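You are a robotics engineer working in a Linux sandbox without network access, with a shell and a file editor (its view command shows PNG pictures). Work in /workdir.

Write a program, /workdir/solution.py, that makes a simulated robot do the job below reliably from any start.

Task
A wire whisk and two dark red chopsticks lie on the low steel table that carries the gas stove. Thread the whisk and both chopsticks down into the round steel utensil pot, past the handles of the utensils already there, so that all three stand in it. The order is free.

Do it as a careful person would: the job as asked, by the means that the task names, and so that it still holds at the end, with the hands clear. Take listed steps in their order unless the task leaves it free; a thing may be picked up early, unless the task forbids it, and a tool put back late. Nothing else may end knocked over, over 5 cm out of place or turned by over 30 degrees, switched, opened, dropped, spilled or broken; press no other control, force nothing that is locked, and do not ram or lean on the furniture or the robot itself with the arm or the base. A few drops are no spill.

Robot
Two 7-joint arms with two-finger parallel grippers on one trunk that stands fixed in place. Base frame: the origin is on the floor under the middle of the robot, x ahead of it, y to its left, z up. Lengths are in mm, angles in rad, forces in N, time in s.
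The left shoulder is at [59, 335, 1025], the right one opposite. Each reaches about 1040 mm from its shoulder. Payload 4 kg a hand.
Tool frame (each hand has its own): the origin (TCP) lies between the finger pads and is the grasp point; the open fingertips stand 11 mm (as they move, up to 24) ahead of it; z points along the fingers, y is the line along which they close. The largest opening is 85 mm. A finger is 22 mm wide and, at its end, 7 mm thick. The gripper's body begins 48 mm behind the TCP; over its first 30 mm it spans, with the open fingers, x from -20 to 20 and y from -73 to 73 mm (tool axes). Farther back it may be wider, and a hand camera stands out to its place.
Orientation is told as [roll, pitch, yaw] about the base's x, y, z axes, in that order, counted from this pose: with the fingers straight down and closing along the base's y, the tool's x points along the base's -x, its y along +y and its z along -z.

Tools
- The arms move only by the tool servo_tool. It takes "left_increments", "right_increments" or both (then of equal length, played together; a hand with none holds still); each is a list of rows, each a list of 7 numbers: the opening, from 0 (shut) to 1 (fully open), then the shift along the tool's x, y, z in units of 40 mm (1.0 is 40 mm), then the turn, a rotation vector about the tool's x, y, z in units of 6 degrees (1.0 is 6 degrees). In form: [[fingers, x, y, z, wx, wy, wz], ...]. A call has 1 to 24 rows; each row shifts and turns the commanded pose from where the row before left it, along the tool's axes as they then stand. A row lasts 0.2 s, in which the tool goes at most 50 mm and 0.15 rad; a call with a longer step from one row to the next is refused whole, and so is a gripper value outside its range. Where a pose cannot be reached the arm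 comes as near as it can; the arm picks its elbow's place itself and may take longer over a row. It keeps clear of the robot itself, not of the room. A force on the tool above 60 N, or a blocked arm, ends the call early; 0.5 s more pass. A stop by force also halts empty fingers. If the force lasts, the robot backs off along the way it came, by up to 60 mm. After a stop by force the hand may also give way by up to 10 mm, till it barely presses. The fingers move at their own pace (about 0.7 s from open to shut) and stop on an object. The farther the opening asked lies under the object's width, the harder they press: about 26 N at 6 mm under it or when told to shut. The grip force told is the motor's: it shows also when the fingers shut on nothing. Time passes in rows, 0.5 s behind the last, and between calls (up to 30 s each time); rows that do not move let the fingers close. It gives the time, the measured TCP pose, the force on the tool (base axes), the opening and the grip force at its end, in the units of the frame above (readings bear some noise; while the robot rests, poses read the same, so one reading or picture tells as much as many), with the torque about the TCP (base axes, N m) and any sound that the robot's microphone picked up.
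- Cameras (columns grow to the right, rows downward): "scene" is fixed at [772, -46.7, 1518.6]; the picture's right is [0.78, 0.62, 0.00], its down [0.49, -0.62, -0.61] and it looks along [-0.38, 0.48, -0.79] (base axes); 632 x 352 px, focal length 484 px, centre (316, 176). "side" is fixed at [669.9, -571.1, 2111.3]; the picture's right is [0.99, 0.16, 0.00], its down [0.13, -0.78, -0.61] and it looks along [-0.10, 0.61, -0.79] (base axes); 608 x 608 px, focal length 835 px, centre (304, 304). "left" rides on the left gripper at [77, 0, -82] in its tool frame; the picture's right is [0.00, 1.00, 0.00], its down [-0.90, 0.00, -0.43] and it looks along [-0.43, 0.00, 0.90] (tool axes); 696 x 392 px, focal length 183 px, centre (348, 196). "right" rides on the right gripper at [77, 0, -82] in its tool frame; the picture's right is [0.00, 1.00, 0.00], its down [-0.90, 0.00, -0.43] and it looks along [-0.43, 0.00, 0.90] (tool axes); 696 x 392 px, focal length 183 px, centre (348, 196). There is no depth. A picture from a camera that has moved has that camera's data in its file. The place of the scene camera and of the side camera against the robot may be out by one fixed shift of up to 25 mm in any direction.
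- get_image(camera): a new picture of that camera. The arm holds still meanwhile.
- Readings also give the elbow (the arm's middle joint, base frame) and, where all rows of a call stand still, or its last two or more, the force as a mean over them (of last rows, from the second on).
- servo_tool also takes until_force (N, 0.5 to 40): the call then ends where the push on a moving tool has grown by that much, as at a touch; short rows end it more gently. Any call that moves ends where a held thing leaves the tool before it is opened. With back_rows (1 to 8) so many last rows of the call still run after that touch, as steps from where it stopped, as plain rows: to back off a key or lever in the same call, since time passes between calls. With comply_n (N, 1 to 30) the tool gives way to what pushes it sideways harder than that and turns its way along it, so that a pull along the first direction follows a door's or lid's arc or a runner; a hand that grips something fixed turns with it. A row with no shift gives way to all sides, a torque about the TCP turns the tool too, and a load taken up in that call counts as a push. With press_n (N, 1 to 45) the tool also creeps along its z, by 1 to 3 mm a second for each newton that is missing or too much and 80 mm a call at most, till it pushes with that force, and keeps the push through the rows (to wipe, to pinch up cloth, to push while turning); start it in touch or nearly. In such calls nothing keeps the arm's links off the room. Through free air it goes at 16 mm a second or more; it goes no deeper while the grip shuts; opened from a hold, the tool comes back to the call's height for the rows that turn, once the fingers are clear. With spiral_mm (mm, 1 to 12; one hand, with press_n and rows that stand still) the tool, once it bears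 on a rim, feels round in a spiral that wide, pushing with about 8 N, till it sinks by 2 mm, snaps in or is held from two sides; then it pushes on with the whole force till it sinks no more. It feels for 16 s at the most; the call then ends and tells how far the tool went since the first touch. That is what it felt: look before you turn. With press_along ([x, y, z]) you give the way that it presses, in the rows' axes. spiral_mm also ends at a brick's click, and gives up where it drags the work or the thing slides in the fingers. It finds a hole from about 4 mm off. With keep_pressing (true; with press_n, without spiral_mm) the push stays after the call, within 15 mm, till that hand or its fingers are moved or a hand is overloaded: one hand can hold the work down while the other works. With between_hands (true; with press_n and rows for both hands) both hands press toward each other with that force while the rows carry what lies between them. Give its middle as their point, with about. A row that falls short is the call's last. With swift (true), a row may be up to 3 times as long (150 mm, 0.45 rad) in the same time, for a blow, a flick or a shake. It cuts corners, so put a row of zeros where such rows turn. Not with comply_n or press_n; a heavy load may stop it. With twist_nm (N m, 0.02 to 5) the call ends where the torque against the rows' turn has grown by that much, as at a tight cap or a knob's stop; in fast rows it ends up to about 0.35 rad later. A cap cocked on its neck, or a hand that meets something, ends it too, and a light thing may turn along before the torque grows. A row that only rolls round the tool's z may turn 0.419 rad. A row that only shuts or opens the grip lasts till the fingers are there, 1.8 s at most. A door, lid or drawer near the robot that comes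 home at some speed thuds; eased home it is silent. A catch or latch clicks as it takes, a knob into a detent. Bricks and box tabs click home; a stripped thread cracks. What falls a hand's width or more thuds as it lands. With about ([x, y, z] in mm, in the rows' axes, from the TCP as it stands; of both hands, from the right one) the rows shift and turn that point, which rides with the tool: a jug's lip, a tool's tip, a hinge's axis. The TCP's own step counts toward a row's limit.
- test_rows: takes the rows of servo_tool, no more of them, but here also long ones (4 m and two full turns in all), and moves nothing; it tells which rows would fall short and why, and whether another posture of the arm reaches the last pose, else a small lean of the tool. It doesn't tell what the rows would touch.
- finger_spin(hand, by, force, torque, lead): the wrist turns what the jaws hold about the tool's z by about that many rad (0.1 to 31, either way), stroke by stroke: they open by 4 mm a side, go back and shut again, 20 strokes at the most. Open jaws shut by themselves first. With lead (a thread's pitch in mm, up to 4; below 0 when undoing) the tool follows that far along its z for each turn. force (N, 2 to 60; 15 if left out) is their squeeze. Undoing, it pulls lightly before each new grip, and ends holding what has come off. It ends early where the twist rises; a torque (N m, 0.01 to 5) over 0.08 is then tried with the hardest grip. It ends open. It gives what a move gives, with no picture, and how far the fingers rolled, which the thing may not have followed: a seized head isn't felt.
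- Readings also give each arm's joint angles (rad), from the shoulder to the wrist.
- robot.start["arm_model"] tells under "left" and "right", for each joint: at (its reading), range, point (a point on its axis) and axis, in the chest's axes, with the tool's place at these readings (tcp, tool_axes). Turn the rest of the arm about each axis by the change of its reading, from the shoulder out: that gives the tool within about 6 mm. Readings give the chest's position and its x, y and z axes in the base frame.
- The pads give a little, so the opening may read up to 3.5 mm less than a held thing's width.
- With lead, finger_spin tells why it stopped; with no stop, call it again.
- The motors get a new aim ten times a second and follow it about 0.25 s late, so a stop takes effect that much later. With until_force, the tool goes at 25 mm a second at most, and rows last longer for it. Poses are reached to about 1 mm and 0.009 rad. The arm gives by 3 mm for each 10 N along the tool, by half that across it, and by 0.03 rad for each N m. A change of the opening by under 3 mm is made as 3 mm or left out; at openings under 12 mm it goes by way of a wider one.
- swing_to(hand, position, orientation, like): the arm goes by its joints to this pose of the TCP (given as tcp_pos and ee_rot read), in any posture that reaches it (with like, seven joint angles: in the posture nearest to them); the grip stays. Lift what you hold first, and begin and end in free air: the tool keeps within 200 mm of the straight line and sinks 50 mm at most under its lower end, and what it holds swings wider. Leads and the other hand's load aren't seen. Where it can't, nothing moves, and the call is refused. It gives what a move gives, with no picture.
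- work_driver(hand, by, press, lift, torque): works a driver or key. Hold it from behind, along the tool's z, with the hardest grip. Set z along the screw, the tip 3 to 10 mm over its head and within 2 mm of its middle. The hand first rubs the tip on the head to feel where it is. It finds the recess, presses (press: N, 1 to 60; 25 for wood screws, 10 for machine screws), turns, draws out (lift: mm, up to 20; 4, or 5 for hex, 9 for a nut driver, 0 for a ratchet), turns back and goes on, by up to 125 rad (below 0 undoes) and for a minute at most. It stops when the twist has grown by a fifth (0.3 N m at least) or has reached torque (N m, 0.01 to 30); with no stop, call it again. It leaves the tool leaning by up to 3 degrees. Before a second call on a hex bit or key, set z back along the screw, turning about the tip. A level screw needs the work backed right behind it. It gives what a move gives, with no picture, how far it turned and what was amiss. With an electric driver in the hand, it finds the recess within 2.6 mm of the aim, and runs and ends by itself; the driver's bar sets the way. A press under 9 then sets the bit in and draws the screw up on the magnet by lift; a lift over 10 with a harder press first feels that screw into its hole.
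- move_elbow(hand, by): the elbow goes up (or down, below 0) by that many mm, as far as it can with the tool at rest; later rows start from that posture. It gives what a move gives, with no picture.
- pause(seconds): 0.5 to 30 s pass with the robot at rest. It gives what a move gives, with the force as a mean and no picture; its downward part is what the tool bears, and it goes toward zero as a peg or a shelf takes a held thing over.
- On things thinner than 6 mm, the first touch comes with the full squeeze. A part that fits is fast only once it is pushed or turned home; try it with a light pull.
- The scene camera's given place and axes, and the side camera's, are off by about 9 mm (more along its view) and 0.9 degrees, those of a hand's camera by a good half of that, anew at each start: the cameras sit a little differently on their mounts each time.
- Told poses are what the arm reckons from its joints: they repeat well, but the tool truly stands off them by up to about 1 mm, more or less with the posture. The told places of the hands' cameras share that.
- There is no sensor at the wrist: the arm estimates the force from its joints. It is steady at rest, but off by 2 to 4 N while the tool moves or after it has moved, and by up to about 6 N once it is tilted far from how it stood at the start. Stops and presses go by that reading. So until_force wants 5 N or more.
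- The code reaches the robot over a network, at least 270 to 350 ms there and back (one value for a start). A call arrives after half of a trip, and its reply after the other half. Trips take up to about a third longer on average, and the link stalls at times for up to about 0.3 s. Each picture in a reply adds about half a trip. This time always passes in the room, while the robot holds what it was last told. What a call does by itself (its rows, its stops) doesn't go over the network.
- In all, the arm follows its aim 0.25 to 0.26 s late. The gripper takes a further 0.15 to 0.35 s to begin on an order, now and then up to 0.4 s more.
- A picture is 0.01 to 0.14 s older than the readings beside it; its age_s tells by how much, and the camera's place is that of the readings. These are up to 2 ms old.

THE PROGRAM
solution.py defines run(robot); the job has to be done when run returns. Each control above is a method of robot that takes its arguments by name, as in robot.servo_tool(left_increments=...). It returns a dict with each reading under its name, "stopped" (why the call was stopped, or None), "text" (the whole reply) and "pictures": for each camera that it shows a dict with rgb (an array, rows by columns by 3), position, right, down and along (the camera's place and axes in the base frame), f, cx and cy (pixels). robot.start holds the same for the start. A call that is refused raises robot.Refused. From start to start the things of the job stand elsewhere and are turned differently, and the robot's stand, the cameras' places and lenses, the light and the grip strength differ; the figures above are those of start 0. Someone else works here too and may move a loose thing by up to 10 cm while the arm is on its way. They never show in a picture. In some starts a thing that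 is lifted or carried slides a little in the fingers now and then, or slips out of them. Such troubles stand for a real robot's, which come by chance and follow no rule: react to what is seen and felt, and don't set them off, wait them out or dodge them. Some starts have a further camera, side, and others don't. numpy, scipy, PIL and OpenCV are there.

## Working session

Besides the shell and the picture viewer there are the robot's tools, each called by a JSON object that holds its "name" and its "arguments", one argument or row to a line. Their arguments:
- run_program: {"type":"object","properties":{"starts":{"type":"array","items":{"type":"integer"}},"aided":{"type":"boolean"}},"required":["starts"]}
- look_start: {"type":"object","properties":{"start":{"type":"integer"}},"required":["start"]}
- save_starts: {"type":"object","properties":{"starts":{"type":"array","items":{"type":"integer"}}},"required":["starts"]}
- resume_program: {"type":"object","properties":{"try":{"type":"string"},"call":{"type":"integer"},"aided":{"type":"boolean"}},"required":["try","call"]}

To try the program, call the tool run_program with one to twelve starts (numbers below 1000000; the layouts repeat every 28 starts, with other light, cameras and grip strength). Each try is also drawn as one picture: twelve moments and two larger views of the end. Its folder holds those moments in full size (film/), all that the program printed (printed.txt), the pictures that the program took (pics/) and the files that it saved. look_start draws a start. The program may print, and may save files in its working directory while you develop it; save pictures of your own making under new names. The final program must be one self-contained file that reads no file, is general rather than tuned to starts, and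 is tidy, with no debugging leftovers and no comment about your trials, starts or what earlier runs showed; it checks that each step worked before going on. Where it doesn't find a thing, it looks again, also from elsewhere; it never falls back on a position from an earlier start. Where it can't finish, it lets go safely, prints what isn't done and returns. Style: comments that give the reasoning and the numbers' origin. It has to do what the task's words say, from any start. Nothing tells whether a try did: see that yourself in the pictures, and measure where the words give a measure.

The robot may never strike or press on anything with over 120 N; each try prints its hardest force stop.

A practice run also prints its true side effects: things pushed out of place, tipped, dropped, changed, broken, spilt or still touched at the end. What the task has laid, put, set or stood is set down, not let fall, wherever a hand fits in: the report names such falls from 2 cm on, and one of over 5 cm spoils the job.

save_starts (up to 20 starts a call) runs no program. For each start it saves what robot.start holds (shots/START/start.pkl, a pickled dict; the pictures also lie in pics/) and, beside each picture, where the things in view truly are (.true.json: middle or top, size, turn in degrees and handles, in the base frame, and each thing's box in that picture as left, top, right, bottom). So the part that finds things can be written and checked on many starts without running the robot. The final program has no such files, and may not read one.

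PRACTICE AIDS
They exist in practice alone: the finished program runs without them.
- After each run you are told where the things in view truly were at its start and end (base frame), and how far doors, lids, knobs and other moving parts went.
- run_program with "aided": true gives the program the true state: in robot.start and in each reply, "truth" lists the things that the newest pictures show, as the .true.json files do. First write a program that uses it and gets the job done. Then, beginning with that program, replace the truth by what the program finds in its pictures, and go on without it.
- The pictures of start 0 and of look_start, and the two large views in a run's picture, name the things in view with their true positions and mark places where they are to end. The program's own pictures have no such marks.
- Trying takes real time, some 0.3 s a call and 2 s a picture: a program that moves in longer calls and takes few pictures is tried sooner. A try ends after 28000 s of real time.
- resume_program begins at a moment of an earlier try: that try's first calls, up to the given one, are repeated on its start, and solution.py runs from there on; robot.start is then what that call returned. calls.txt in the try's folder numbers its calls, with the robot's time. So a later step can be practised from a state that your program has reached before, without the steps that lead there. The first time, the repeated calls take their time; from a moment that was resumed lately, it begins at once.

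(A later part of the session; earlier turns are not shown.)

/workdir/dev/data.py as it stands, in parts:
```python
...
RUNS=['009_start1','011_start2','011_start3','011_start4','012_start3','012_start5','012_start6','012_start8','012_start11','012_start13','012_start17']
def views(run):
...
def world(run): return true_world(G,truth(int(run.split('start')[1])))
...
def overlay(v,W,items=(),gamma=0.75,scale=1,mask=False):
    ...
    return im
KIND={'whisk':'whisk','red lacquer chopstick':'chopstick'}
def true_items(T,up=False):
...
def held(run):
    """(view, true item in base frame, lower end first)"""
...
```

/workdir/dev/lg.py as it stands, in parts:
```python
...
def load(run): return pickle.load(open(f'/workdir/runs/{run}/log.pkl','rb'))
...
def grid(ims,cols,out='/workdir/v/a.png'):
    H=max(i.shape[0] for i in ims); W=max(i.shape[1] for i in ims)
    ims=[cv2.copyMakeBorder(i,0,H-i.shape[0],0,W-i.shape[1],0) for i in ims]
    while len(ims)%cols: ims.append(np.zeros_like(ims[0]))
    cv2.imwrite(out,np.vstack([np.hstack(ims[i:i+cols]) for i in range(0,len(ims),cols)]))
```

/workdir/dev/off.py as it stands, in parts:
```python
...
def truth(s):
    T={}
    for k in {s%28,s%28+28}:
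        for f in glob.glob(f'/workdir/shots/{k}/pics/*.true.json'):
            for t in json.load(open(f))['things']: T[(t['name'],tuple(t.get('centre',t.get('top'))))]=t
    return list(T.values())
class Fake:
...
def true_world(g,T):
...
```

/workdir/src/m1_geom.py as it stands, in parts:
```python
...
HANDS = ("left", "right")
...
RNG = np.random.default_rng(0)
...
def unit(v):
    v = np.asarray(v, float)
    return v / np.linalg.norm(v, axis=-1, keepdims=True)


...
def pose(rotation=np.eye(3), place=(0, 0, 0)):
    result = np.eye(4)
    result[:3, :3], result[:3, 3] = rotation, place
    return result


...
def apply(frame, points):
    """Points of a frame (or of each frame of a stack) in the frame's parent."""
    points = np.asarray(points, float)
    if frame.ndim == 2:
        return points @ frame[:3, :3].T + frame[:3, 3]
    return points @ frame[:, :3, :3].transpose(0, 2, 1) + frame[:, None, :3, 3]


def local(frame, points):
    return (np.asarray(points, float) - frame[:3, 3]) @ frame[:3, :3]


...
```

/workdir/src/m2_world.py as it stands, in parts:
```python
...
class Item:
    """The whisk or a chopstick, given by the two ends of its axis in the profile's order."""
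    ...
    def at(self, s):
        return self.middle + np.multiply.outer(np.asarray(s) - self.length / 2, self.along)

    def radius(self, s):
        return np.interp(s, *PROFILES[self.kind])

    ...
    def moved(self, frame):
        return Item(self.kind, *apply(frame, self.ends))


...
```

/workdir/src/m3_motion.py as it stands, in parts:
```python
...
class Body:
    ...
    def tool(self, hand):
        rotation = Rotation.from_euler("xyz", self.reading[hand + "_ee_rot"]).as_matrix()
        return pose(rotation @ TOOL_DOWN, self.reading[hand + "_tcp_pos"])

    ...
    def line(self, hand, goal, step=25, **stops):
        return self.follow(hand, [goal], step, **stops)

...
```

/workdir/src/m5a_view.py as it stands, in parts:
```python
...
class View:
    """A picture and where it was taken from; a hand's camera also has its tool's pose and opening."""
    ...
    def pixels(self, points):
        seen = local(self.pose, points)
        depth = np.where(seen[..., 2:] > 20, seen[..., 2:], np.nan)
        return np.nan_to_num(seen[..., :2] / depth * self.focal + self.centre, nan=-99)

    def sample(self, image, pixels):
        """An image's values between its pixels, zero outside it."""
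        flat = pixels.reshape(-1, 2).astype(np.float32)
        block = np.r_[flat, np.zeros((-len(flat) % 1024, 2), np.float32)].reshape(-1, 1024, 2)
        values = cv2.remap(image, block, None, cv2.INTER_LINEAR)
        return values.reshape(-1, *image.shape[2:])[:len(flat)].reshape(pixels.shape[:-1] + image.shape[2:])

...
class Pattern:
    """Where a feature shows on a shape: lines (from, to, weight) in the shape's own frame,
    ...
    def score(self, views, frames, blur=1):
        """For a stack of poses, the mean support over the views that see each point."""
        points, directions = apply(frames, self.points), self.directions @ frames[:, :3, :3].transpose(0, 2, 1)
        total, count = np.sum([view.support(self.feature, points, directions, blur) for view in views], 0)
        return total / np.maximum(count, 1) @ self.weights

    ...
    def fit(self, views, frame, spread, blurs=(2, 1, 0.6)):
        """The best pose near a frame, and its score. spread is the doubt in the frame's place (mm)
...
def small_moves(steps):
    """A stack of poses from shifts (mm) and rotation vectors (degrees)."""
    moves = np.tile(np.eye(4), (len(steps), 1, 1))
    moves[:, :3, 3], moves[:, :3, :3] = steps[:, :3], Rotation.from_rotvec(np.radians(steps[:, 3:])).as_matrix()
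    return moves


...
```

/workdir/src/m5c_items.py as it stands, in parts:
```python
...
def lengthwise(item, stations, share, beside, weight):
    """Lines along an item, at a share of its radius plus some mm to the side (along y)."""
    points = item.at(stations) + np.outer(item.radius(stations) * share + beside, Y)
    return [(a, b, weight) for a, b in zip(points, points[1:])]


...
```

```bash
cd /workdir/dev && cat > t_hw3.py <<'EOF'
from data import *
ims=[]
for run in RUNS[1:]:
    W=world(run); n=0
    for v,t in held(run):
        if t.kind!='whisk' or (local(W.pot,t.ends[0])[2]<140 and np.linalg.norm(local(W.pot,t.ends[0])[:2])<70): continue
        n+=1
        if n>2: continue
        im=overlay(v,None,gamma=0.8)[:340,348-70:348+70].copy()
        cv2.putText(im,run[9:]+' %d'%v.i,(2,335),0,.4,(0,0,255))
        ims.append(im)
print(len(ims))
grid(ims,10)
EOF
python t_hw3.py; grep -h "in hand" ../runs/01[12]*/trace.txt | awk '$NF>20' | head -50
```

```text
20
   in hand: wh pitch -11.8 yaw -0.1 tip [185.0, 0.0, -27.0] -> pitch -1.4 yaw -2.7 tip [186.0, -5.0, -2.0] dc [-2.0, 2.0, -1.0] w 40.9
   in hand: wh pitch -1.4 yaw -2.7 tip [186.0, -5.0, -2.0] -> pitch 2.4 yaw -1.1 tip [171.0, 0.0, 13.0] dc [-15.0, 1.0, 5.0] w 35.6
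   in hand: wh pitch 2.4 yaw -1.1 tip [171.0, 0.0, 13.0] -> pitch 2.6 yaw -1.7 tip [172.0, -1.0, 13.0] dc [1.0, 0.0, 0.0] w 35.6
   in hand: wh pitch 2.6 yaw -1.7 tip [172.0, -1.0, 13.0] -> pitch 2.1 yaw -1.3 tip [171.0, 0.0, 11.0] dc [-1.0, 0.0, -1.0] w 35.6
   in hand: wh pitch -12.2 yaw -0.2 tip [185.0, -1.0, -28.0] -> pitch -7.6 yaw -2.4 tip [184.0, -4.0, -24.0] dc [-3.0, 2.0, -7.0] w 42.0
   in hand: wh pitch -7.6 yaw -2.4 tip [184.0, -4.0, -24.0] -> pitch -7.2 yaw -2.8 tip [185.0, -5.0, -22.0] dc [0.0, -0.0, 1.0] w 42.0
   in hand: wh pitch -7.2 yaw -2.8 tip [185.0, -5.0, -22.0] -> pitch -7.6 yaw -2.6 tip [184.0, -4.0, -23.0] dc [-0.0, 0.0, -0.0] w 42.0
   in hand: wh pitch 23.9 yaw 0.3 tip [172.0, 1.0, 89.0] -> pitch 29.6 yaw -0.9 tip [167.0, -5.0, 95.0] dc [2.0, -3.0, -7.0] w 41.5
   in hand: wh pitch 29.6 yaw -0.9 tip [167.0, -5.0, 95.0] -> pitch 29.4 yaw -0.1 tip [167.0, -1.0, 97.0] dc [-0.0, 2.0, 3.0] w 41.5
   in hand: wh pitch 29.4 yaw -0.1 tip [167.0, -1.0, 97.0] -> pitch 30.6 yaw -0.6 tip [164.0, -2.0, 97.0] dc [-2.0, -0.0, -2.0] w 41.5
   in hand: wh pitch 30.6 yaw -0.6 tip [164.0, -2.0, 97.0] -> pitch 29.2 yaw -0.3 tip [166.0, -1.0, 94.0] dc [-0.0, 1.0, -0.0] w 41.5
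   in hand #86 pitch -4.8 yaw -2.4 tip [184.0, -3.0, -12.0] dc [-3, 2, -2] w 41.2
   in hand #91 pitch -0.6 yaw -2.7 tip [180.0, -5.0, 3.0] dc [-5, 0, 5] w 38.4
   in hand #95 pitch -1.0 yaw -2.8 tip [179.0, -4.0, 3.0] dc [-1, 1, 0] w 38.4
   in hand #99 pitch -0.2 yaw -1.6 tip [173.0, -2.0, 6.0] dc [-6, -1, 1] w 36.1
   in hand #86 pitch 4.5 yaw 0.5 tip [189.0, 0.0, 16.0] dc [1, -2, -6] w 41.2
   in hand #92 pitch 6.2 yaw -0.5 tip [184.0, -3.0, 20.0] dc [-4, -1, 0] w 40.0
   in hand #96 pitch 6.2 yaw -0.5 tip [184.0, -3.0, 20.0] dc [-1, 1, 0] w 40.0
   in hand #100 pitch 5.5 yaw 0.1 tip [184.0, -1.0, 18.0] dc [0, 0, 0] w 40.0
   in hand #69 pitch 32.1 yaw -2.9 tip [163.0, -6.0, 105.0] dc [1, 2, -2] w 42.0
   in hand #73 pitch 34.1 yaw -2.4 tip [159.0, -5.0, 110.0] dc [-2, -1, 1] w 42.0
   in hand #77 pitch 34.1 yaw -2.7 tip [158.0, -5.0, 109.0] dc [0, 1, 0] w 42.0
   in hand #81 pitch 33.1 yaw -2.2 tip [157.0, -4.0, 107.0] dc [-3, 0, -1] w 40.7
   in hand #107 pitch -15.8 yaw -4.5 tip [181.0, -11.0, -39.0] dc [0, 0, 6] w 43.2
   in hand #113 pitch -15.2 yaw -5.0 tip [182.0, -13.0, -36.0] dc [0, 0, 1] w 43.2
   in hand #117 pitch -15.5 yaw -5.0 tip [182.0, -12.0, -37.0] dc [0, 1, 0] w 43.2
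   in hand #87 pitch -5.5 yaw -3.1 tip [186.0, -5.0, -15.0] dc [-1, 3, -5] w 41.6
   in hand #93 pitch -5.7 yaw -2.6 tip [186.0, -3.0, -15.0] dc [0, 1, 1] w 41.6
   in hand #97 pitch -5.7 yaw -3.2 tip [186.0, -3.0, -15.0] dc [0, 1, 0] w 41.6
   in hand #134 pitch -7.4 yaw 4.0 tip [184.0, 10.0, -28.0] dc [-2, 0, -6] w 43.2
   in hand #139 pitch -5.2 yaw 3.6 tip [181.0, 7.0, -21.0] dc [-4, -1, 2] w 41.0
   in hand #143 pitch -4.7 yaw 3.1 tip [181.0, 7.0, -20.0] dc [0, 1, 0] w 41.0
   in hand #147 pitch -5.3 yaw 3.3 tip [180.0, 7.0, -22.0] dc [0, 0, -1] w 41.0
   in hand #117 pitch 5.5 yaw -0.2 tip [188.0, -3.0, 17.0] dc [0, -3, -6] w 41.0
   in hand #139 pitch 27.4 yaw -8.9 tip [167.0, -21.0, 97.0] dc [2, 1, -1] w 42.5
   in hand #146 pitch 28.0 yaw -8.6 tip [167.0, -19.0, 98.0] dc [0, 1, 0] w 42.5
   in hand #150 pitch 27.6 yaw -8.1 tip [166.0, -18.0, 97.0] dc [-1, 0, 0] w 42.5
```

View /workdir/v/a.png

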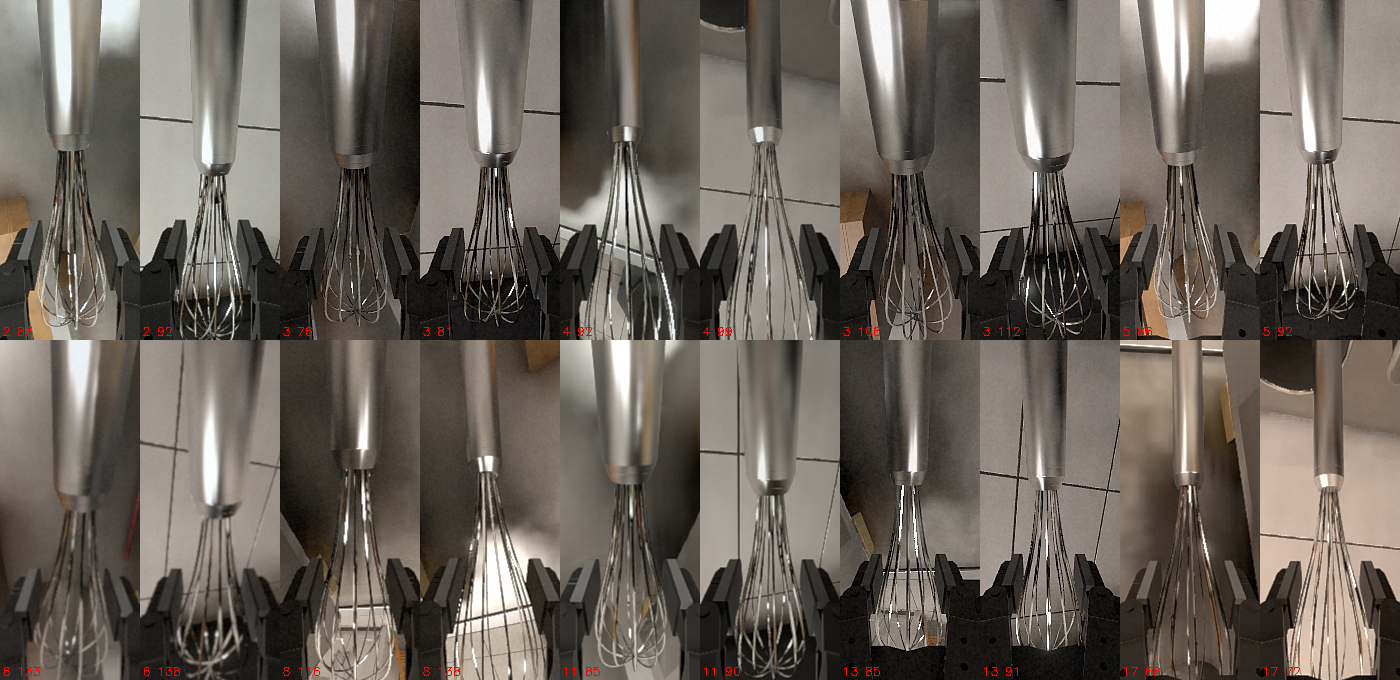

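```bash
cd /workdir/dev && cat > t_hw4.py <<'EOF'
from data import *
def sharp_steps(image):
    slope=cv2.Sobel(cv2.GaussianBlur(image,(0,0),0.6,sigmaY=4),cv2.CV_32F,1,0,ksize=1,scale=.5)
    excess=slope-cv2.GaussianBlur(slope,(0,0),2,sigmaY=0.1)
    peak=np.maximum(excess*np.sign(slope),0)
    peak=np.linalg.norm(peak,axis=2)
    soft=np.linalg.norm(cv2.GaussianBlur(abs(slope),(0,0),3,sigmaY=.1),axis=2)
    v=peak/(peak+0.01+0.5*soft)
    return np.dstack([-v,0*v])
if __name__=='__main__':
  ims=[]
  for run in RUNS[1:]:
    W=world(run); n=0
    for v,t in held(run):
        if t.kind!='whisk' or (local(W.pot,t.ends[0])[2]<140 and np.linalg.norm(local(W.pot,t.ends[0])[:2])<70): continue
        n+=1
        if n>2: continue
        f=-sharp_steps(v.log)[...,0]
        im=cv2.cvtColor(np.clip(f*380,0,255).astype(np.uint8),cv2.COLOR_GRAY2BGR)[:220,348-70:348+70].copy()
        ims.append(im)
  grid(ims,10)
EOF
python t_hw4.py
```

```text
(no output)
```

View /workdir/v/a.png

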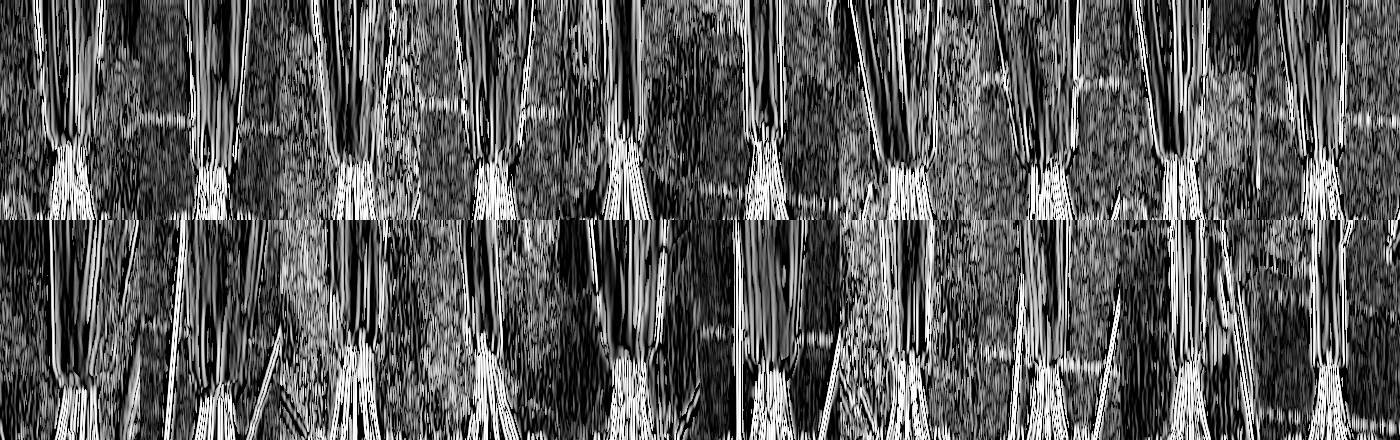

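```bash
cd /workdir/dev && cat > t_hw5.py <<'EOF'
from data import *
import functools
PAR=dict(R=10.2,sy=6,floor=0.006,soft=.5,wire=.5,sf=127,fer=1.,out=0.,pw=0.004,rw=5.5,verbose=0)
for a in sys.argv[1:]:
    k,x=a.split('='); PAR[k]=float(x)
globals().update(PAR)
def sharp_steps(image):
    slope=cv2.Sobel(cv2.GaussianBlur(image,(0,0),0.6,sigmaY=sy),cv2.CV_32F,1,0,ksize=1,scale=.5)
    around=cv2.GaussianBlur(slope,(0,0),2,sigmaY=0.1)
    peak=np.maximum(((slope-around)*np.sign(slope)).mean(2),0)
    s=cv2.GaussianBlur(abs(slope).mean(2),(0,0),3,sigmaY=.1)
    v=peak/(peak+floor+soft*s)
    return np.dstack([-v,0*v])
def held_pattern(item,first):
    L=[]
    for side in (-1,1):
        L+=lengthwise(item,[first,112],0,side*R,1)
        if out: L+=lengthwise(item,[first,112],0,side*(R+2),-out)
        if wire:
            a,b=item.at([sf+1,165]); 
            L+=[(a+side*Y*rw,b+side*Y*(rw+4.3),wire),(a+side*Y*(rw+2),b+side*Y*(rw+6.3),-wire)]
    for y in (-3.5,-1.2,1.2,3.5):
        L+=[(item.at(sf)+y*Y-4*Z,item.at(sf+7)+y*Y-4*Z,fer),(item.at(sf-8)+y*Y-4*Z,item.at(sf-1)+y*Y-4*Z,-fer)]
    return Pattern(sharp_steps,2,L)
def desc(x): return np.array([np.degrees(np.arcsin(-x.along[2])),np.degrees(np.arcsin(-x.along[1])),*x.ends[0]])
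def cases():
    f='/workdir/v/held_whisk.pkl'
    if not os.path.exists(f):
        C=[]
        for run in RUNS[1:]:
            W=world(run)
            for v,t in held(run):
                if t.kind!='whisk' or (local(W.pot,t.ends[0])[2]<140 and np.linalg.norm(local(W.pot,t.ends[0])[:2])<70): continue
                C.append((run,v.i,dict(rgb=v.rgb,position=v.pose[:3,3],right=v.pose[:3,0],along=v.pose[:3,2],f=v.focal,cx=v.centre[0]+.5,cy=v.centre[1]+.5),v.tool,v.width,t.moved(np.linalg.inv(v.tool)).ends))
        pickle.dump(C,open(f,'wb'))
    return [(r,i,View(p,tool,w),Item('whisk',*e),w) for r,i,p,tool,w,e in pickle.load(open(f,'rb'))]
if __name__=='__main__':
  rows=[]; rng=np.random.default_rng(1); t0=time.time()
  for run,i,v,t,w in cases():
        g=t.at(200); a=unit(t.along*[1,0,1]); F=pose(np.column_stack([-a,Y,np.cross(-a,Y)]),g*[1,0,1])
        F=F@small_moves(np.array([[rng.normal()*4,0,rng.normal()*3,0,rng.normal()*5,0]]))[0]
        it=Item('whisk',[200,0,0],[-89,0,0])
        s=np.arange(14,100,2); first=s[np.argmax(v.pixels(apply(v.tool@F,it.at(s)))[:,1]>15)]
        P=held_pattern(it,first)
        spread=np.array((6,1.5,4,0,6,5))
        Gs=RNG.normal(size=(8000,6)); fr=v.tool@F@small_moves(Gs*spread); sc=P.score([v],fr,1.5)-pw*(Gs**2).sum(1)
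        r=[P.fit([v],f,spread/4,(1,.6)) for f in fr[np.argsort(-sc)[:6]]]
        f,s=max(r,key=lambda a:a[1]); got=it.moved(np.linalg.inv(v.tool)@f)
        d=desc(got)-desc(t); rows.append(d)
        if verbose: print(run,i,desc(t).round(0),d.round(1),np.round([a[1] for a in r],2),'grip',got.at(200).round(),t.at(200).round(),w)
  rows=np.array(rows); m=np.median(rows,0)
  print(sys.argv[1:],len(rows),m.round(1),np.std(rows,0).round(1),'worst',np.sort(np.linalg.norm((rows-m)[:,3:],axis=1))[-4:].round(),'%.1fs'%((time.time()-t0)/len(rows)))
EOF
python t_hw5.py verbose=1
```

```text
011_start2 83 [ -6.  -1. 185.  -3.  -7.] [-1.4  0.5  4.4  0.2 -7.4] [0.35 0.35 0.35 0.35 0.35 0.35] grip [-9. -0. 12.] [-14.   1.  15.] 40.9
011_start2 92 [ -2.   0. 171.   2.   7.] [ 2.5 -0.3  3.5 -1.2 10.7] [0.32 0.32 0.31 0.32 0.31 0.31] grip [-26.  -0.  18.] [-29.   0.  16.] 35.6
011_start2 96 [ -2.  -0. 172.   1.   8.] [-2.9  0.2  2.  -0.1 -3.6] [0.36 0.36 0.35 0.36 0.36 0.36] grip [-25.   0.  22.] [-28.   1.  16.] 35.6
011_start3 76 [-13.  -1. 183.  -2. -29.] [ 0.9 -0.6  2.9 -0.3 -3.5] [0.36 0.36 0.36 0.35 0.35 0.34] grip [-10.   3.   8.] [-12.   1.  15.] 42.0
011_start3 81 [-12.  -1. 184.  -3. -27.] [-1.8  0.8  0.2  1.8 -6.4] [0.34 0.31 0.34 0.31 0.34 0.32] grip [-10.   0.  14.] [-12.   1.  15.] 42.0
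011_start4 92 [ 25.  -3. 170.  -7.  90.] [0.7 1.5 3.4 1.6 2.5] [0.32 0.32 0.31 0.32 0.32 0.31] grip [-8. -1.  6.] [-12.   2.   6.] 41.5
011_start4 99 [ 24.  -2. 169.  -2.  92.] [ 4.6  1.5  0.4 -0.4  7.2] [0.42 0.41 0.42 0.41 0.42 0.41] grip [-5. -2.  2.] [-12.   4.   9.] 41.5
011_start4 103 [ 26.  -2. 166.  -4.  93.] [-1.8  1.5  6.8  0.3 -0.4] [0.4  0.4  0.4  0.4  0.38 0.4 ] grip [-10.  -1.  11.] [-14.   4.   6.] 41.5
012_start3 106 [-21.  -4. 179. -11. -44.] [ 8.9  0.7  1.  -2.5 24.4] [0.31 0.31 0.31 0.3  0.3  0.29] grip [-15.  -1.  22.] [-7.  4. 27.] 43.2
012_start3 112 [-20.  -5. 180. -13. -41.] [ 1.1  3.6  3.3  6.2 -0.1] [0.29 0.31 0.29 0.29 0.31 0.3 ] grip [-6. -1. 24.] [-7.  5. 28.] 43.2
012_start5 86 [-10.  -2. 185.  -4. -20.] [-0.   0.5  3.5 -0.4 -4.1] [0.38 0.38 0.38 0.38 0.37 0.37] grip [-8. -1. 12.] [-12.   2.  16.] 41.6
012_start5 92 [-11.  -1. 185.  -1. -20.] [-0.6 -0.4  1.8 -4.2 -5.8] [0.35 0.35 0.35 0.35 0.34 0.35] grip [-9. -0. 13.] [-11.   2.  17.] 41.6
012_start6 133 [-13.   4. 183.  10. -34.] [ 0.3 -1.8  1.3 -2.1 -2.8] [0.34 0.34 0.34 0.34 0.35 0.3 ] grip [-11.  -0.   6.] [-12.  -4.  10.] 43.2
012_start6 138 [-10.   4. 180.   7. -27.] [ 4.2 -3.2  3.  -6.   9.1] [0.31 0.3  0.31 0.3  0.31 0.3 ] grip [-16.  -0.   4.] [-17.  -5.   9.] 41.0
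012_start6 142 [-10.   3. 180.   7. -25.] [ 3.1 -1.9  3.2 -3.3  2.1] [0.3  0.33 0.3  0.29 0.33 0.32] grip [-16.  -1.   0.] [-17.  -4.   9.] 41.0
012_start8 116 [  1.  -2. 188.  -5.  12.] [12.8  2.  -6.3  7.8 45.2] [0.34 0.34 0.34 0.33 0.3  0.3 ] grip [-13.   2.  11.] [-12.   2.  10.] 41.0
012_start8 138 [ 22. -10. 169. -23.  92.] [ 3.9  6.6 -0.1  8.7 12. ] [0.34 0.34 0.34 0.35 0.34 0.34] grip [-10.  -0.  15.] [-12.  14.  15.] 42.5
012_start8 145 [ 23. -10. 168. -21.  93.] [2.8 6.2 1.2 6.3 4.8] [0.37 0.38 0.36 0.37 0.37 0.36] grip [-10.  -1.  11.] [-12.  14.  15.] 42.5
012_start11 85 [-10.  -1. 183.  -2. -17.] [ 0.1 -0.3  2.5 -1.  -3.8] [0.34 0.34 0.34 0.34 0.34 0.34] grip [-11.   1.  12.] [-14.   1.  17.] 41.2
012_start11 90 [ -6.  -1. 179.  -3.  -2.] [ 2.9  0.1  2.9 -1.2  6.8] [0.37 0.37 0.37 0.37 0.37 0.37] grip [-18.  -1.  14.] [-20.   1.  17.] 38.4
012_start11 94 [ -6.  -1. 179.  -2.  -3.] [ 4.3  0.2  3.1 -1.5 10.1] [0.36 0.37 0.37 0.37 0.37 0.37] grip [-18.  -0.  13.] [-20.   2.  18.] 38.4
012_start13 85 [ -0.  -1. 189.  -2.  10.] [ 6.1  1.9  2.5  5.1 15.1] [0.38 0.35 0.38 0.37 0.37 0.38] grip [-8.  1.  5.] [-11.   2.  12.] 41.2
012_start13 91 [  1.  -2. 184.  -5.  15.] [ 8.1  2.  -3.   4.5 30.3] [0.33 0.33 0.33 0.33 0.33 0.33] grip [-16.   0.  13.] [-15.   3.  10.] 40.0
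012_start13 95 [  1.  -2. 184.  -4.  14.] [-2.3  1.4  5.1  1.4 -9.9] [0.32 0.32 0.32 0.32 0.32 0.33] grip [-11.  -0.   8.] [-16.   3.  10.] 40.0
012_start17 68 [ 27.  -1. 165.  -4. 100.] [-0.5  0.3  6.7  0.7 -1.3] [0.43 0.43 0.43 0.43 0.42 0.43] grip [-6.  0.  8.] [-12.   1.   8.] 42.0
012_start17 72 [ 29.  -1. 161.  -3. 105.] [1.4 0.3 3.4 0.8 4.5] [0.45 0.44 0.44 0.44 0.44 0.44] grip [-7. -1.  7.] [-13.  -0.   7.] 42.0
012_start17 76 [ 29.  -1. 161.  -3. 105.] [ 3.1  0.8 -0.5  1.3  5.5] [0.45 0.44 0.45 0.44 0.44 0.44] grip [-9. -1.  3.] [-14.   1.   7.] 42.0
['verbose=1'] 27 [1.4 0.5 2.9 0.2 2.5] [ 3.6  2.   2.6  3.5 12.1] worst [14. 22. 28. 43.] 0.5s
```

```bash
cd /workdir/dev && (for a in "sy=10" "floor=0.003" "floor=0.012" "soft=1.2" "wire=1" "out=0.4" "out=0.8"; do python t_hw5.py $a; done) > /tmp/a1 & cd /workdir/dev; (for a in "R=10.5" "wire=0.2" "soft=.2" "fer=0.5" "rw=6.3" "sf=124" "sy=10 floor=0.003 soft=1.2 out=.4"; do python t_hw5.py $a; done) > /tmp/a2; wait; cat /tmp/a1 /tmp/a2
```

```text
['sy=10'] 27 [3.2 0.7 2.9 0.4 7.4] [ 3.9  2.1  3.2  3.7 13.4] worst [18. 23. 26. 39.] 0.5s
['floor=0.003'] 27 [2.5 0.5 2.5 0.3 4.3] [ 3.2  2.1  2.4  3.7 11.6] worst [18. 19. 24. 38.] 0.5s
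['floor=0.012'] 27 [0.8 0.6 2.5 0.3 0.7] [ 3.5  2.   3.   3.2 12.3] worst [15. 15. 29. 45.] 0.4s
['soft=1.2'] 27 [0.8 0.5 2.7 0.2 0.5] [ 3.5  2.1  2.8  3.5 12.4] worst [14. 18. 29. 46.] 0.4s
['wire=1'] 27 [ 1.4  0.7  2.6  0.4 -0.4] [ 3.9  1.9  3.1  3.2 13.3] worst [17. 30. 31. 42.] 0.5s
['out=0.4'] 27 [ 0.8  0.6  2.5  0.6 -1.5] [ 3.3  2.   2.8  3.2 11.5] worst [15. 15. 16. 48.] 0.6s
['out=0.8'] 27 [ 0.3  0.5  2.7  0.4 -1.5] [ 3.3  1.9  3.1  2.9 10.5] worst [16. 18. 24. 33.] 0.5s
['R=10.5'] 27 [2.6 0.5 2.5 0.2 5.2] [ 4.3  2.   3.8  3.2 15.9] worst [13. 14. 42. 66.] 0.5s
['wire=0.2'] 27 [3.1 0.5 2.1 0.3 5.5] [ 3.9  2.1  3.3  3.8 13.8] worst [23. 24. 26. 41.] 0.5s
['soft=.2'] 27 [ 2.9  0.4  2.3 -0.4  5.4] [ 4.4  2.1  3.7  3.7 15.2] worst [20. 20. 37. 57.] 0.4s
['fer=0.5'] 27 [0.8 0.6 2.1 0.4 2.3] [ 3.6  2.1  3.1  3.5 12.5] worst [17. 19. 29. 40.] 0.4s
['rw=6.3'] 27 [1.6 0.4 1.4 0.6 3.4] [ 3.5  2.1  2.8  3.6 11.1] worst [17. 18. 25. 28.] 0.4s
['sf=124'] 27 [ 1.1  0.6  0.4  0.3 -1. ] [ 4.8  2.   4.4  3.2 16.7] worst [26. 27. 47. 61.] 0.5s
['sy=10', 'floor=0.003', 'soft=1.2', 'out=.4'] 27 [1.6 0.5 4.  0.4 3.8] [ 3.9  2.1  3.1  3.7 12.7] worst [15. 21. 28. 43.] 0.6s
```

```bash
cd /workdir/dev && cat > t_hw6.py <<'EOF'
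from t_hw5 import *
import matplotlib
EOF
python -c "import matplotlib; print(matplotlib.__version__)"; cat > t_hw6.py <<'EOF'
from t_hw5 import *
# straightened handle: rows = s, columns = y in mm, and its mean cross profile
ims=[]
for run,i,v,t,w in cases():
    if (run[9:],i) not in (('8',116),('13',91),('13',95),('3',106),('2',92),('4',99),('11',94),('6',138)): continue
    s=np.arange(40,150,.4); y=np.arange(-17,17,.2)
    g=t.at(s)[:,None]+y[None,:,None]*Y
    L=v.sample(v.log,v.pixels(apply(v.tool,g)))
    ok=(L[:,:,0]>0).all(1)
    im=np.zeros_like(L); m=np.median(L[ok]); im[ok]=np.clip((L[ok]-m)*220+128,0,255)
    im=np.ascontiguousarray(im[...,::-1].astype(np.uint8))
    plot=np.full((200,len(y),3),255,np.uint8)
    for x in (-10.2,10.2): cv2.line(plot,(int((x+17)/.2),0),(int((x+17)/.2),200),(0,200,0))
    idx=np.where(ok&(s<112))[0]
    for part,c in zip(np.array_split(idx,2),((255,0,0),(0,0,255))):
        p=L[part].mean((0,2)); cv2.polylines(plot,[np.c_[np.arange(len(y)),np.clip(100-(p-m)*150,0,199)].astype(np.int32)],False,c)
    cv2.putText(plot,run[9:]+' %d'%i,(2,195),0,.4,(0,0,0))
    ims.append(np.vstack([im,plot]))
grid(ims,8)
EOF
python t_hw6.py
```

```text
Traceback (most recent call last):
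  File "<string>", line 1, in <module>
    import matplotlib; print(matplotlib.__version__)
    ^^^^^^^^^^^^^^^^^
ModuleNotFoundError: No module named 'matplotlib'
```

View /workdir/v/a.png

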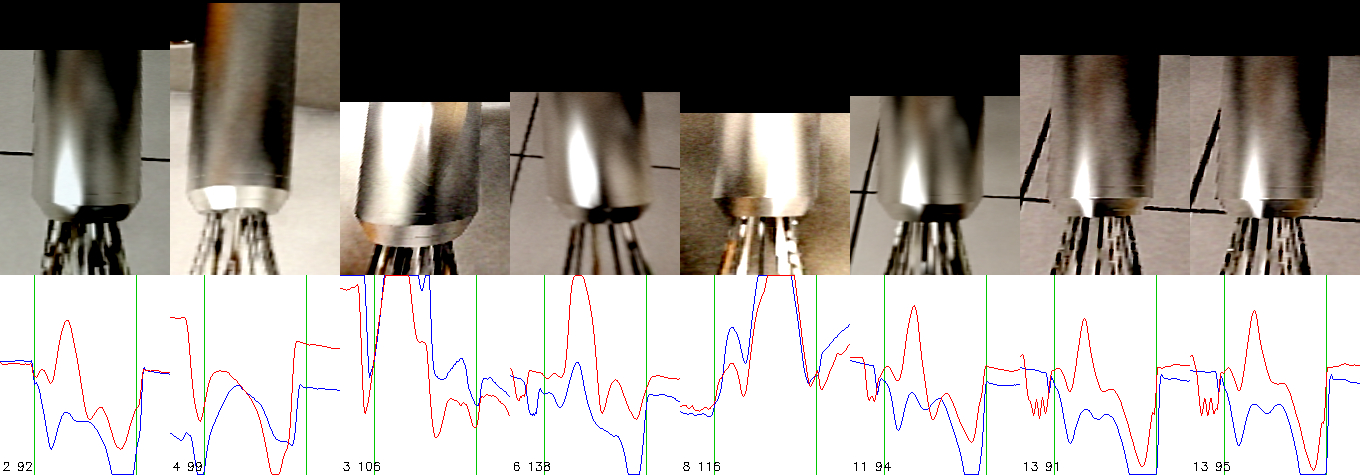

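```bash
cd /workdir/dev && cat > t_hs.py <<'EOF'
from data import *
PAR=dict(extra=0.0,verbose=0,pw=0.003,mode=0)
for a in sys.argv[1:]:
    k,x=a.split('='); PAR[k]=float(x)
globals().update(PAR)
def desc(x): return np.array([np.degrees(np.arcsin(-x.along[2])),np.degrees(np.arcsin(-x.along[1])),*x.ends[0]])
def cases():
    f='/workdir/v/held_stick.pkl'
    if not os.path.exists(f):
        C=[]
        for run in RUNS[1:]:
            W=world(run)
            for v,t in held(run):
                if t.kind=='whisk': continue
                inpot=(local(W.pot,t.ends[0])[2]<140 and np.linalg.norm(local(W.pot,t.ends[0])[:2])<70)
                C.append((run,v.i,dict(rgb=v.rgb,position=v.pose[:3,3],right=v.pose[:3,0],along=v.pose[:3,2],f=v.focal,cx=v.centre[0]+.5,cy=v.centre[1]+.5),v.tool,v.width,t.moved(np.linalg.inv(v.tool)).ends,inpot))
        pickle.dump(C,open(f,'wb'))
    return [(r,i,View(p,tool,w),Item('chopstick',*e),w,inpot) for r,i,p,tool,w,e,inpot in pickle.load(open(f,'rb'))]
if __name__=='__main__':
    C=cases(); print(len(C)); ims=[]; seen=set()
    for run,i,v,t,w,inpot in C:
        key=(round(desc(t)[0]/10),inpot,int(run.split('start')[1])%2)
        if key in seen: continue
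        seen.add(key)
        im=overlay(v,None,gamma=0.8)[:270,348-45:348+45].copy()
        for p in v.pixels(apply(v.tool,t.ends)): cv2.circle(im,(int(p[0]-303)+12,int(p[1])),2,(0,255,0),-1)
        cv2.putText(im,'%s %d p%.0f'%(run[9:],i,desc(t)[0]),(2,265),0,.35,(0,255,255))
        ims.append(im)
    grid(ims[:16],16)
EOF
python t_hs.py
```

```text
68Traceback (most recent call last):
  File "/workdir/dev/t_hs.py", line 25, in <module>
    im=overlay(v,None,gamma=0.8)[:270,348-45:348+45].copy()
       ~~~~~~~^^^^^^^^^^^^^^^^^^
  File "/workdir/dev/data.py", line 37, in overlay
    cv2.putText(im,'%s %d'%(v.cam,getattr(v,'i',0)),(5,15),0,.5,(0,0,255))
                            ^^^^^
AttributeError: 'View' object has no attribute 'cam'
```

View /workdir/v/a.png

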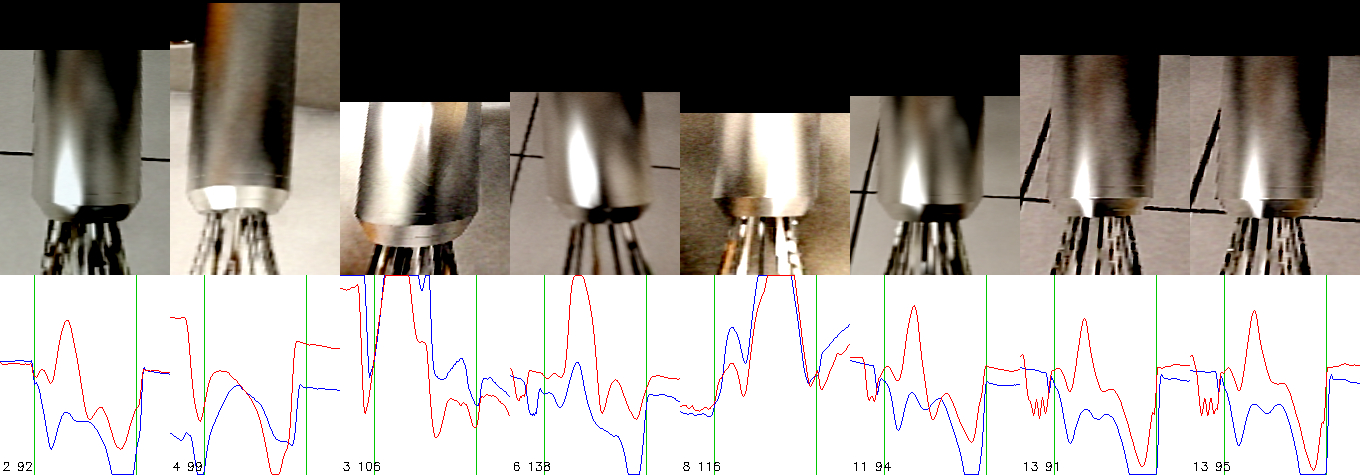

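```bash
cd /workdir/dev && sed -i "s/'%s %d'%(v.cam,/'%s %d'%(getattr(v,'cam',''),/" data.py && python t_hs.py
```

```text
68
```

View /workdir/v/a.png

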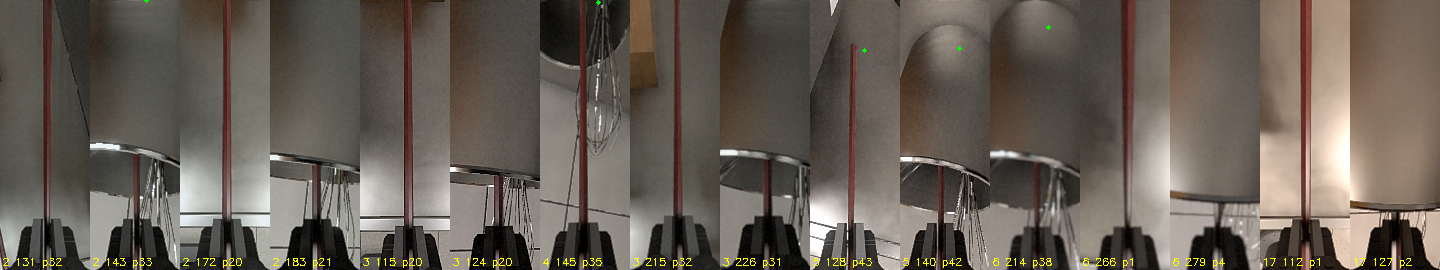

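```bash
cd /workdir/dev && cat > t_hs2.py <<'EOF'
from t_hs import *
def stripes(v,item,rows):
    cam=item.moved(np.linalg.inv(v.pose)@v.tool)
    n=np.c_[0*rows,0*rows+1,-(rows-v.centre[1])/v.focal]
    s=-(n@cam.ends[0])/(n@cam.along); p=cam.at(s)
    return s,p[:,0]/p[:,2]*v.focal+v.centre[0],v.focal/p[:,2]
for run,i,v,t,w,inpot in cases():
    if inpot: continue
    rows=np.arange(5,205.)
    s,c,k=stripes(v,t,rows)
    rgb=v.rgb.astype(np.float32)
    red=cv2.GaussianBlur(rgb@np.float32([1,-1.8,.8]),(0,0),.1,sigmaY=4)
    out=[]
    for r in (15,50,90,130,170,195):
        j=r-5; p=red[r,int(c[j])-14:int(c[j])+15]; p=p-np.median(np.r_[p[:4],p[-4:]])
        pk=np.sort(p)[-3:].mean()
        pp=np.interp(np.arange(0,28,.1),np.arange(29),p)
        out.append((pp>pk/2).sum()*.1/k[j]-2*t.radius(s[j]) if s[j]>5 else np.nan)
    print(run[4:],i,'p%.0f'%desc(t)[0],np.round(out,1),'s',s[[10,85,190]].round())
EOF
python t_hs2.py
```

```text
start2 131 p32 [ 2.1  1.5  0.4 -0.  -0.7 -1.3] s [ 20.  85. 165.]
start2 135 p34 [ 2.8  1.9  0.8 -0.2 -1.2 -1.6] s [ 11.  81. 164.]
start2 139 p34 [ 2.9  1.9  0.8 -0.2 -1.2 -1.6] s [ 11.  81. 165.]
start2 172 p20 [-0.1 -0.1 -0.3 -0.1  0.2  0.3] s [ 52.  96. 164.]
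start2 179 p21 [ 0.1 -0.  -0.1 -0.2  0.  -0.1] s [ 49.  95. 164.]
start3 115 p20 [0.1 0.2 0.2 0.5 0.5 0.4] s [ 44.  89. 157.]
start3 120 p21 [ 0.  -0.4 -0.1  0.2  0.4  0.4] s [ 46.  91. 158.]
start4 133 p31 [-0.1 -0.  -0.1  0.2  0.2  0.4] s [ 27.  85. 159.]
start4 141 p35 [ 0.4  0.2 -0.3 -0.3 -0.7 -0.6] s [ 13.  80. 160.]
start4 145 p35 [ 0.5  0.4  0.  -0.2 -0.6 -0.4] s [ 12.  80. 159.]
start4 175 p20 [-0.1 -0.1  0.1  0.2  0.1  0.1] s [ 54.  95. 159.]
start4 182 p22 [ 0.   0.  -0.2 -0.6 -0.1  0.1] s [ 53.  96. 160.]
start4 186 p21 [-0.3 -0.1 -0.3 -0.5 -0.1 -0.1] s [ 55.  97. 160.]
start4 190 p21 [-0.1 -0.1 -0.2 -0.4 -0.2  0.1] s [ 54.  96. 160.]
start3 149 p21 [ 0.2 -0.1  0.   0.2  0.1  0.2] s [ 55.  98. 164.]
start3 156 p21 [-0.4 -0.6 -0.5 -0.8 -0.5 -0. ] s [ 55.  99. 165.]
start3 215 p32 [-0.1 -0.  -0.   0.1  0.1  0.2] s [ 24.  86. 164.]
start3 222 p32 [ 0.3 -0.  -0.8 -0.5 -1.  -0.6] s [ 25.  87. 165.]
start5 128 p43 [ nan  nan  1.6  0.5 -0.5 -1.2] s [-56.  53. 159.]
start5 132 p42 [ nan  nan  1.2 -0.2 -0.8 -1.5] s [-53.  55. 160.]
start5 136 p42 [ nan  nan  1.4 -0.1 -0.9 -1.6] s [-57.  53. 159.]
start5 199 p31 [0.3 0.  0.  0.2 0.1 0.2] s [  8.  76. 160.]
start5 204 p31 [ 0.4  0.3 -0.4 -0.4 -0.4 -0.4] s [  9.  76. 160.]
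start6 201 p32 [ 2.4  1.3  0.6 -0.2 -0.8 -1.1] s [  9.  75. 157.]
start6 206 p38 [ nan  1.9  0.2 -0.6 -1.4 -1.7] s [-16.  67. 157.]
start6 210 p38 [ nan  2.8  0.7 -0.2 -1.4 -2. ] s [-17.  67. 157.]
start6 266 p1 [ 0.7  0.6  0.  -0.2 -0.6 -1.3] s [ 72.  99. 154.]
start6 271 p4 [ 0.5  0.  -0.4 -0.2 -0.9 -0.9] s [ 70.  99. 154.]
start6 275 p3 [ 0.4  0.1 -0.3 -0.  -0.6 -1. ] s [ 70.  99. 154.]
start8 175 p28 [-0.1 -0.1 -0.1  0.1 -0.1 -0.2] s [ 42.  95. 166.]
start8 182 p27 [ 0.5 -0.2 -0.3 -0.6 -0.5 -0.6] s [ 44.  96. 166.]
start8 247 p31 [ 2.   1.   0.2 -0.8 -1.2 -1.4] s [ 32.  91. 166.]
start8 254 p32 [ 1.9  1.2  0.3 -0.7 -1.3 -1.6] s [ 30.  91. 166.]
start11 126 p26 [ 0.3  0.4  0.1  0.   0.  -0. ] s [ 47.  96. 165.]
start11 134 p25 [-0.2 -0.4 -0.6 -0.6 -0.9 -0.5] s [ 50.  98. 166.]
start11 188 p33 [ 1.7  1.1  0.2 -0.5 -1.2 -1.5] s [ 26.  88. 164.]
start11 195 p34 [ 1.7  0.8 -0.2 -0.8 -1.4 -1.8] s [ 22.  88. 166.]
start11 199 p34 [ 1.7  1.  -0.1 -0.6 -1.6 -1.8] s [ 22.  88. 166.]
start13 128 p21 [0.1 0.1 0.4 0.4 0.4 0.6] s [ 37.  89. 166.]
start13 133 p21 [ 0.1 -0.2 -0.4 -0.2 -0.2 -0.2] s [ 37.  88. 165.]
start13 137 p21 [ 0.1 -0.3 -0.8 -0.4 -0.3  0.3] s [ 36.  88. 165.]
start13 195 p15 [ 0.3  0.5  0.1  0.1  0.  -0. ] s [ 49.  93. 165.]
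start13 200 p15 [-0.3 -0.4 -0.6 -0.3  0.2 -0. ] s [ 50.  94. 166.]
start17 112 p1 [ 0.   0.1  0.  -0.  -0.2  0.1] s [ 64.  93. 150.]
start17 119 p2 [-0.3 -0.4 -0.3 -0.2  0.1 -1.8] s [ 63.  92. 151.]
start17 123 p2 [-0.4 -0.3 -0.3 -0.2 -0.1 -0.9] s [ 63.  93. 151.]
start17 184 p21 [-0.  -0.1  0.   0.1  0.1  0.1] s [ 45.  92. 162.]
start17 189 p22 [-0.3 -0.8 -0.9 -0.9 -0.3 -0.3] s [ 42.  91. 163.]
start17 193 p22 [-0.1 -0.6 -0.7 -0.5 -0.2 -0.1] s [ 42.  91. 163.]
```

```bash
cd /workdir/dev && cat > t_sc.py <<'EOF'
from data import *
for s in range(28):
    W=true_world(G,truth(s)); st=Fake(s).start
    o='%d yaw %.0f'%(s,np.degrees(np.arctan2(W.bay[1,0],W.bay[0,0])))
    for c in ('scene','side'):
        if c in st['pictures']:
            v=View(st['pictures'][c]); p=local(W.pot,v.pose[:3,3]); o+=' | %s %s f%.0f px%s'%(c,p.round().astype(int).tolist(),v.focal,v.pixels(apply(W.pot,[[-20,10,175],[-20,10,380]])).round().astype(int).tolist())
    print(o)
n=0
for run in RUNS:
    V=views(run); print(run,[(v.cam,v.i) for v in V if v.cam not in HANDS and v.i>8])
EOF
python t_sc.py
```

```text
0 yaw 45 | scene [-422, -544, 839] f484 px[[499, 138], [540, 47]] | side [-865, -843, 1431] f835 px[[394, 223], [403, 147]]
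1 yaw 0 | scene [100, -426, 814] f476 px[[468, 234], [511, 146]] | side [-470, -763, 1096] f835 px[[465, 230], [489, 123]]
2 yaw 0 | scene [-436, -150, 933] f398 px[[390, 81], [413, 18]]
3 yaw 0 | scene [-369, -496, 789] f484 px[[401, 104], [422, 2]] | side [-804, -777, 1389] f835 px[[418, 229], [431, 150]]
4 yaw 0 | scene [75, -513, 691] f450 px[[453, 219], [485, 107]] | side [-393, -185, 920] f624 px[[494, 174], [557, 84]]
5 yaw 0 | scene [8, -483, 776] f470 px[[485, 228], [531, 131]] | side [-84, -115, 1286] f835 px[[393, 503], [414, 517]]
6 yaw 0 | scene [48, -427, 803] f404 px[[442, 223], [478, 147]] | side [-853, -607, 963] f835 px[[423, 212], [438, 92]]
7 yaw 0 | scene [-195, -262, 930] f484 px[[469, 187], [520, 142]]
8 yaw 0 | scene [-516, -506, 758] f467 px[[435, 103], [461, 2]] | side [-763, -933, 1324] f835 px[[380, 241], [388, 158]]
9 yaw 0 | scene [-298, -200, 936] f484 px[[461, 114], [510, 61]]
10 yaw 0 | scene [-174, -164, 928] f400 px[[439, 261], [483, 251]] | side [-736, -142, 1611] f835 px[[291, 187], [290, 131]]
11 yaw 0 | scene [-642, 482, 580] f484 px[[150, 141], [125, 21]] | side [-498, -86, 906] f586 px[[182, 144], [144, 40]]
12 yaw 0 | scene [79, -393, 813] f436 px[[452, 238], [493, 160]] | side [-474, -707, 1099] f835 px[[424, 235], [442, 128]]
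13 yaw 0 | scene [-490, -767, 1020] f484 px[[413, 128], [428, 60]] | side [-46, -139, 916] f640 px[[441, 514], [493, 513]]
14 yaw 0 | scene [66, -409, 773] f479 px[[475, 250], [522, 154]] | side [-561, -685, 1043] f835 px[[459, 204], [484, 89]]
15 yaw 0 | scene [-281, -138, 939] f484 px[[483, 132], [543, 102]] | side [-825, -476, 471] f835 px[[364, 94], [372, -105]]
16 yaw 0 | scene [-466, -147, 938] f377 px[[386, 77], [407, 16]] | side [41, -187, 1276] f835 px[[429, 467], [457, 445]]
17 yaw -45 | scene [-470, -561, 840] f484 px[[447, 120], [474, 29]] | side [-967, -861, 1407] f835 px[[463, 243], [478, 166]]
18 yaw 0 | scene [1, -458, 810] f482 px[[467, 206], [509, 115]] | side [-630, -338, 810] f724 px[[462, 166], [497, 18]]
19 yaw 0 | scene [-183, -226, 959] f484 px[[464, 208], [513, 176]]
20 yaw 0 | scene [88, -516, 706] f484 px[[477, 219], [516, 102]] | side [-456, -118, 922] f561 px[[340, 129], [352, 31]]
21 yaw 0 | scene [-176, -159, 940] f464 px[[460, 301], [513, 300]] | side [40, -398, 1634] f835 px[[417, 384], [434, 353]]
22 yaw 0 | scene [-56, -288, 880] f483 px[[470, 271], [523, 221]] | side [-657, 149, 1200] f835 px[[147, 201], [118, 112]]
23 yaw 0 | scene [-473, -48, 925] f386 px[[234, 83], [209, 21]] | side [7, -272, 1262] f835 px[[464, 430], [499, 397]]
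24 yaw 0 | scene [-400, -251, 939] f445 px[[411, 79], [440, 10]] | side [0, -1033, 1383] f835 px[[425, 289], [439, 211]]
25 yaw 0 | scene [12, -420, 786] f426 px[[451, 238], [490, 155]] | side [-748, -821, 1380] f835 px[[401, 220], [412, 141]]
26 yaw 0 | scene [55, -395, 808] f420 px[[439, 222], [476, 146]] | side [-223, -150, 1299] f835 px[[489, 335], [529, 324]]
27 yaw 0 | scene [97, -384, 811] f433 px[[445, 236], [483, 158]] | side [-509, -187, 911] f655 px[[355, 142], [369, 25]]
009_start1 [('scene', 116), ('side', 117), ('scene', 121), ('side', 122), ('scene', 155), ('side', 156), ('scene', 160), ('side', 161)]
011_start2 []
011_start3 []
011_start4 []
012_start3 []
012_start5 []
012_start6 []
012_start8 []
012_start11 []
012_start13 []
012_start17 []
```

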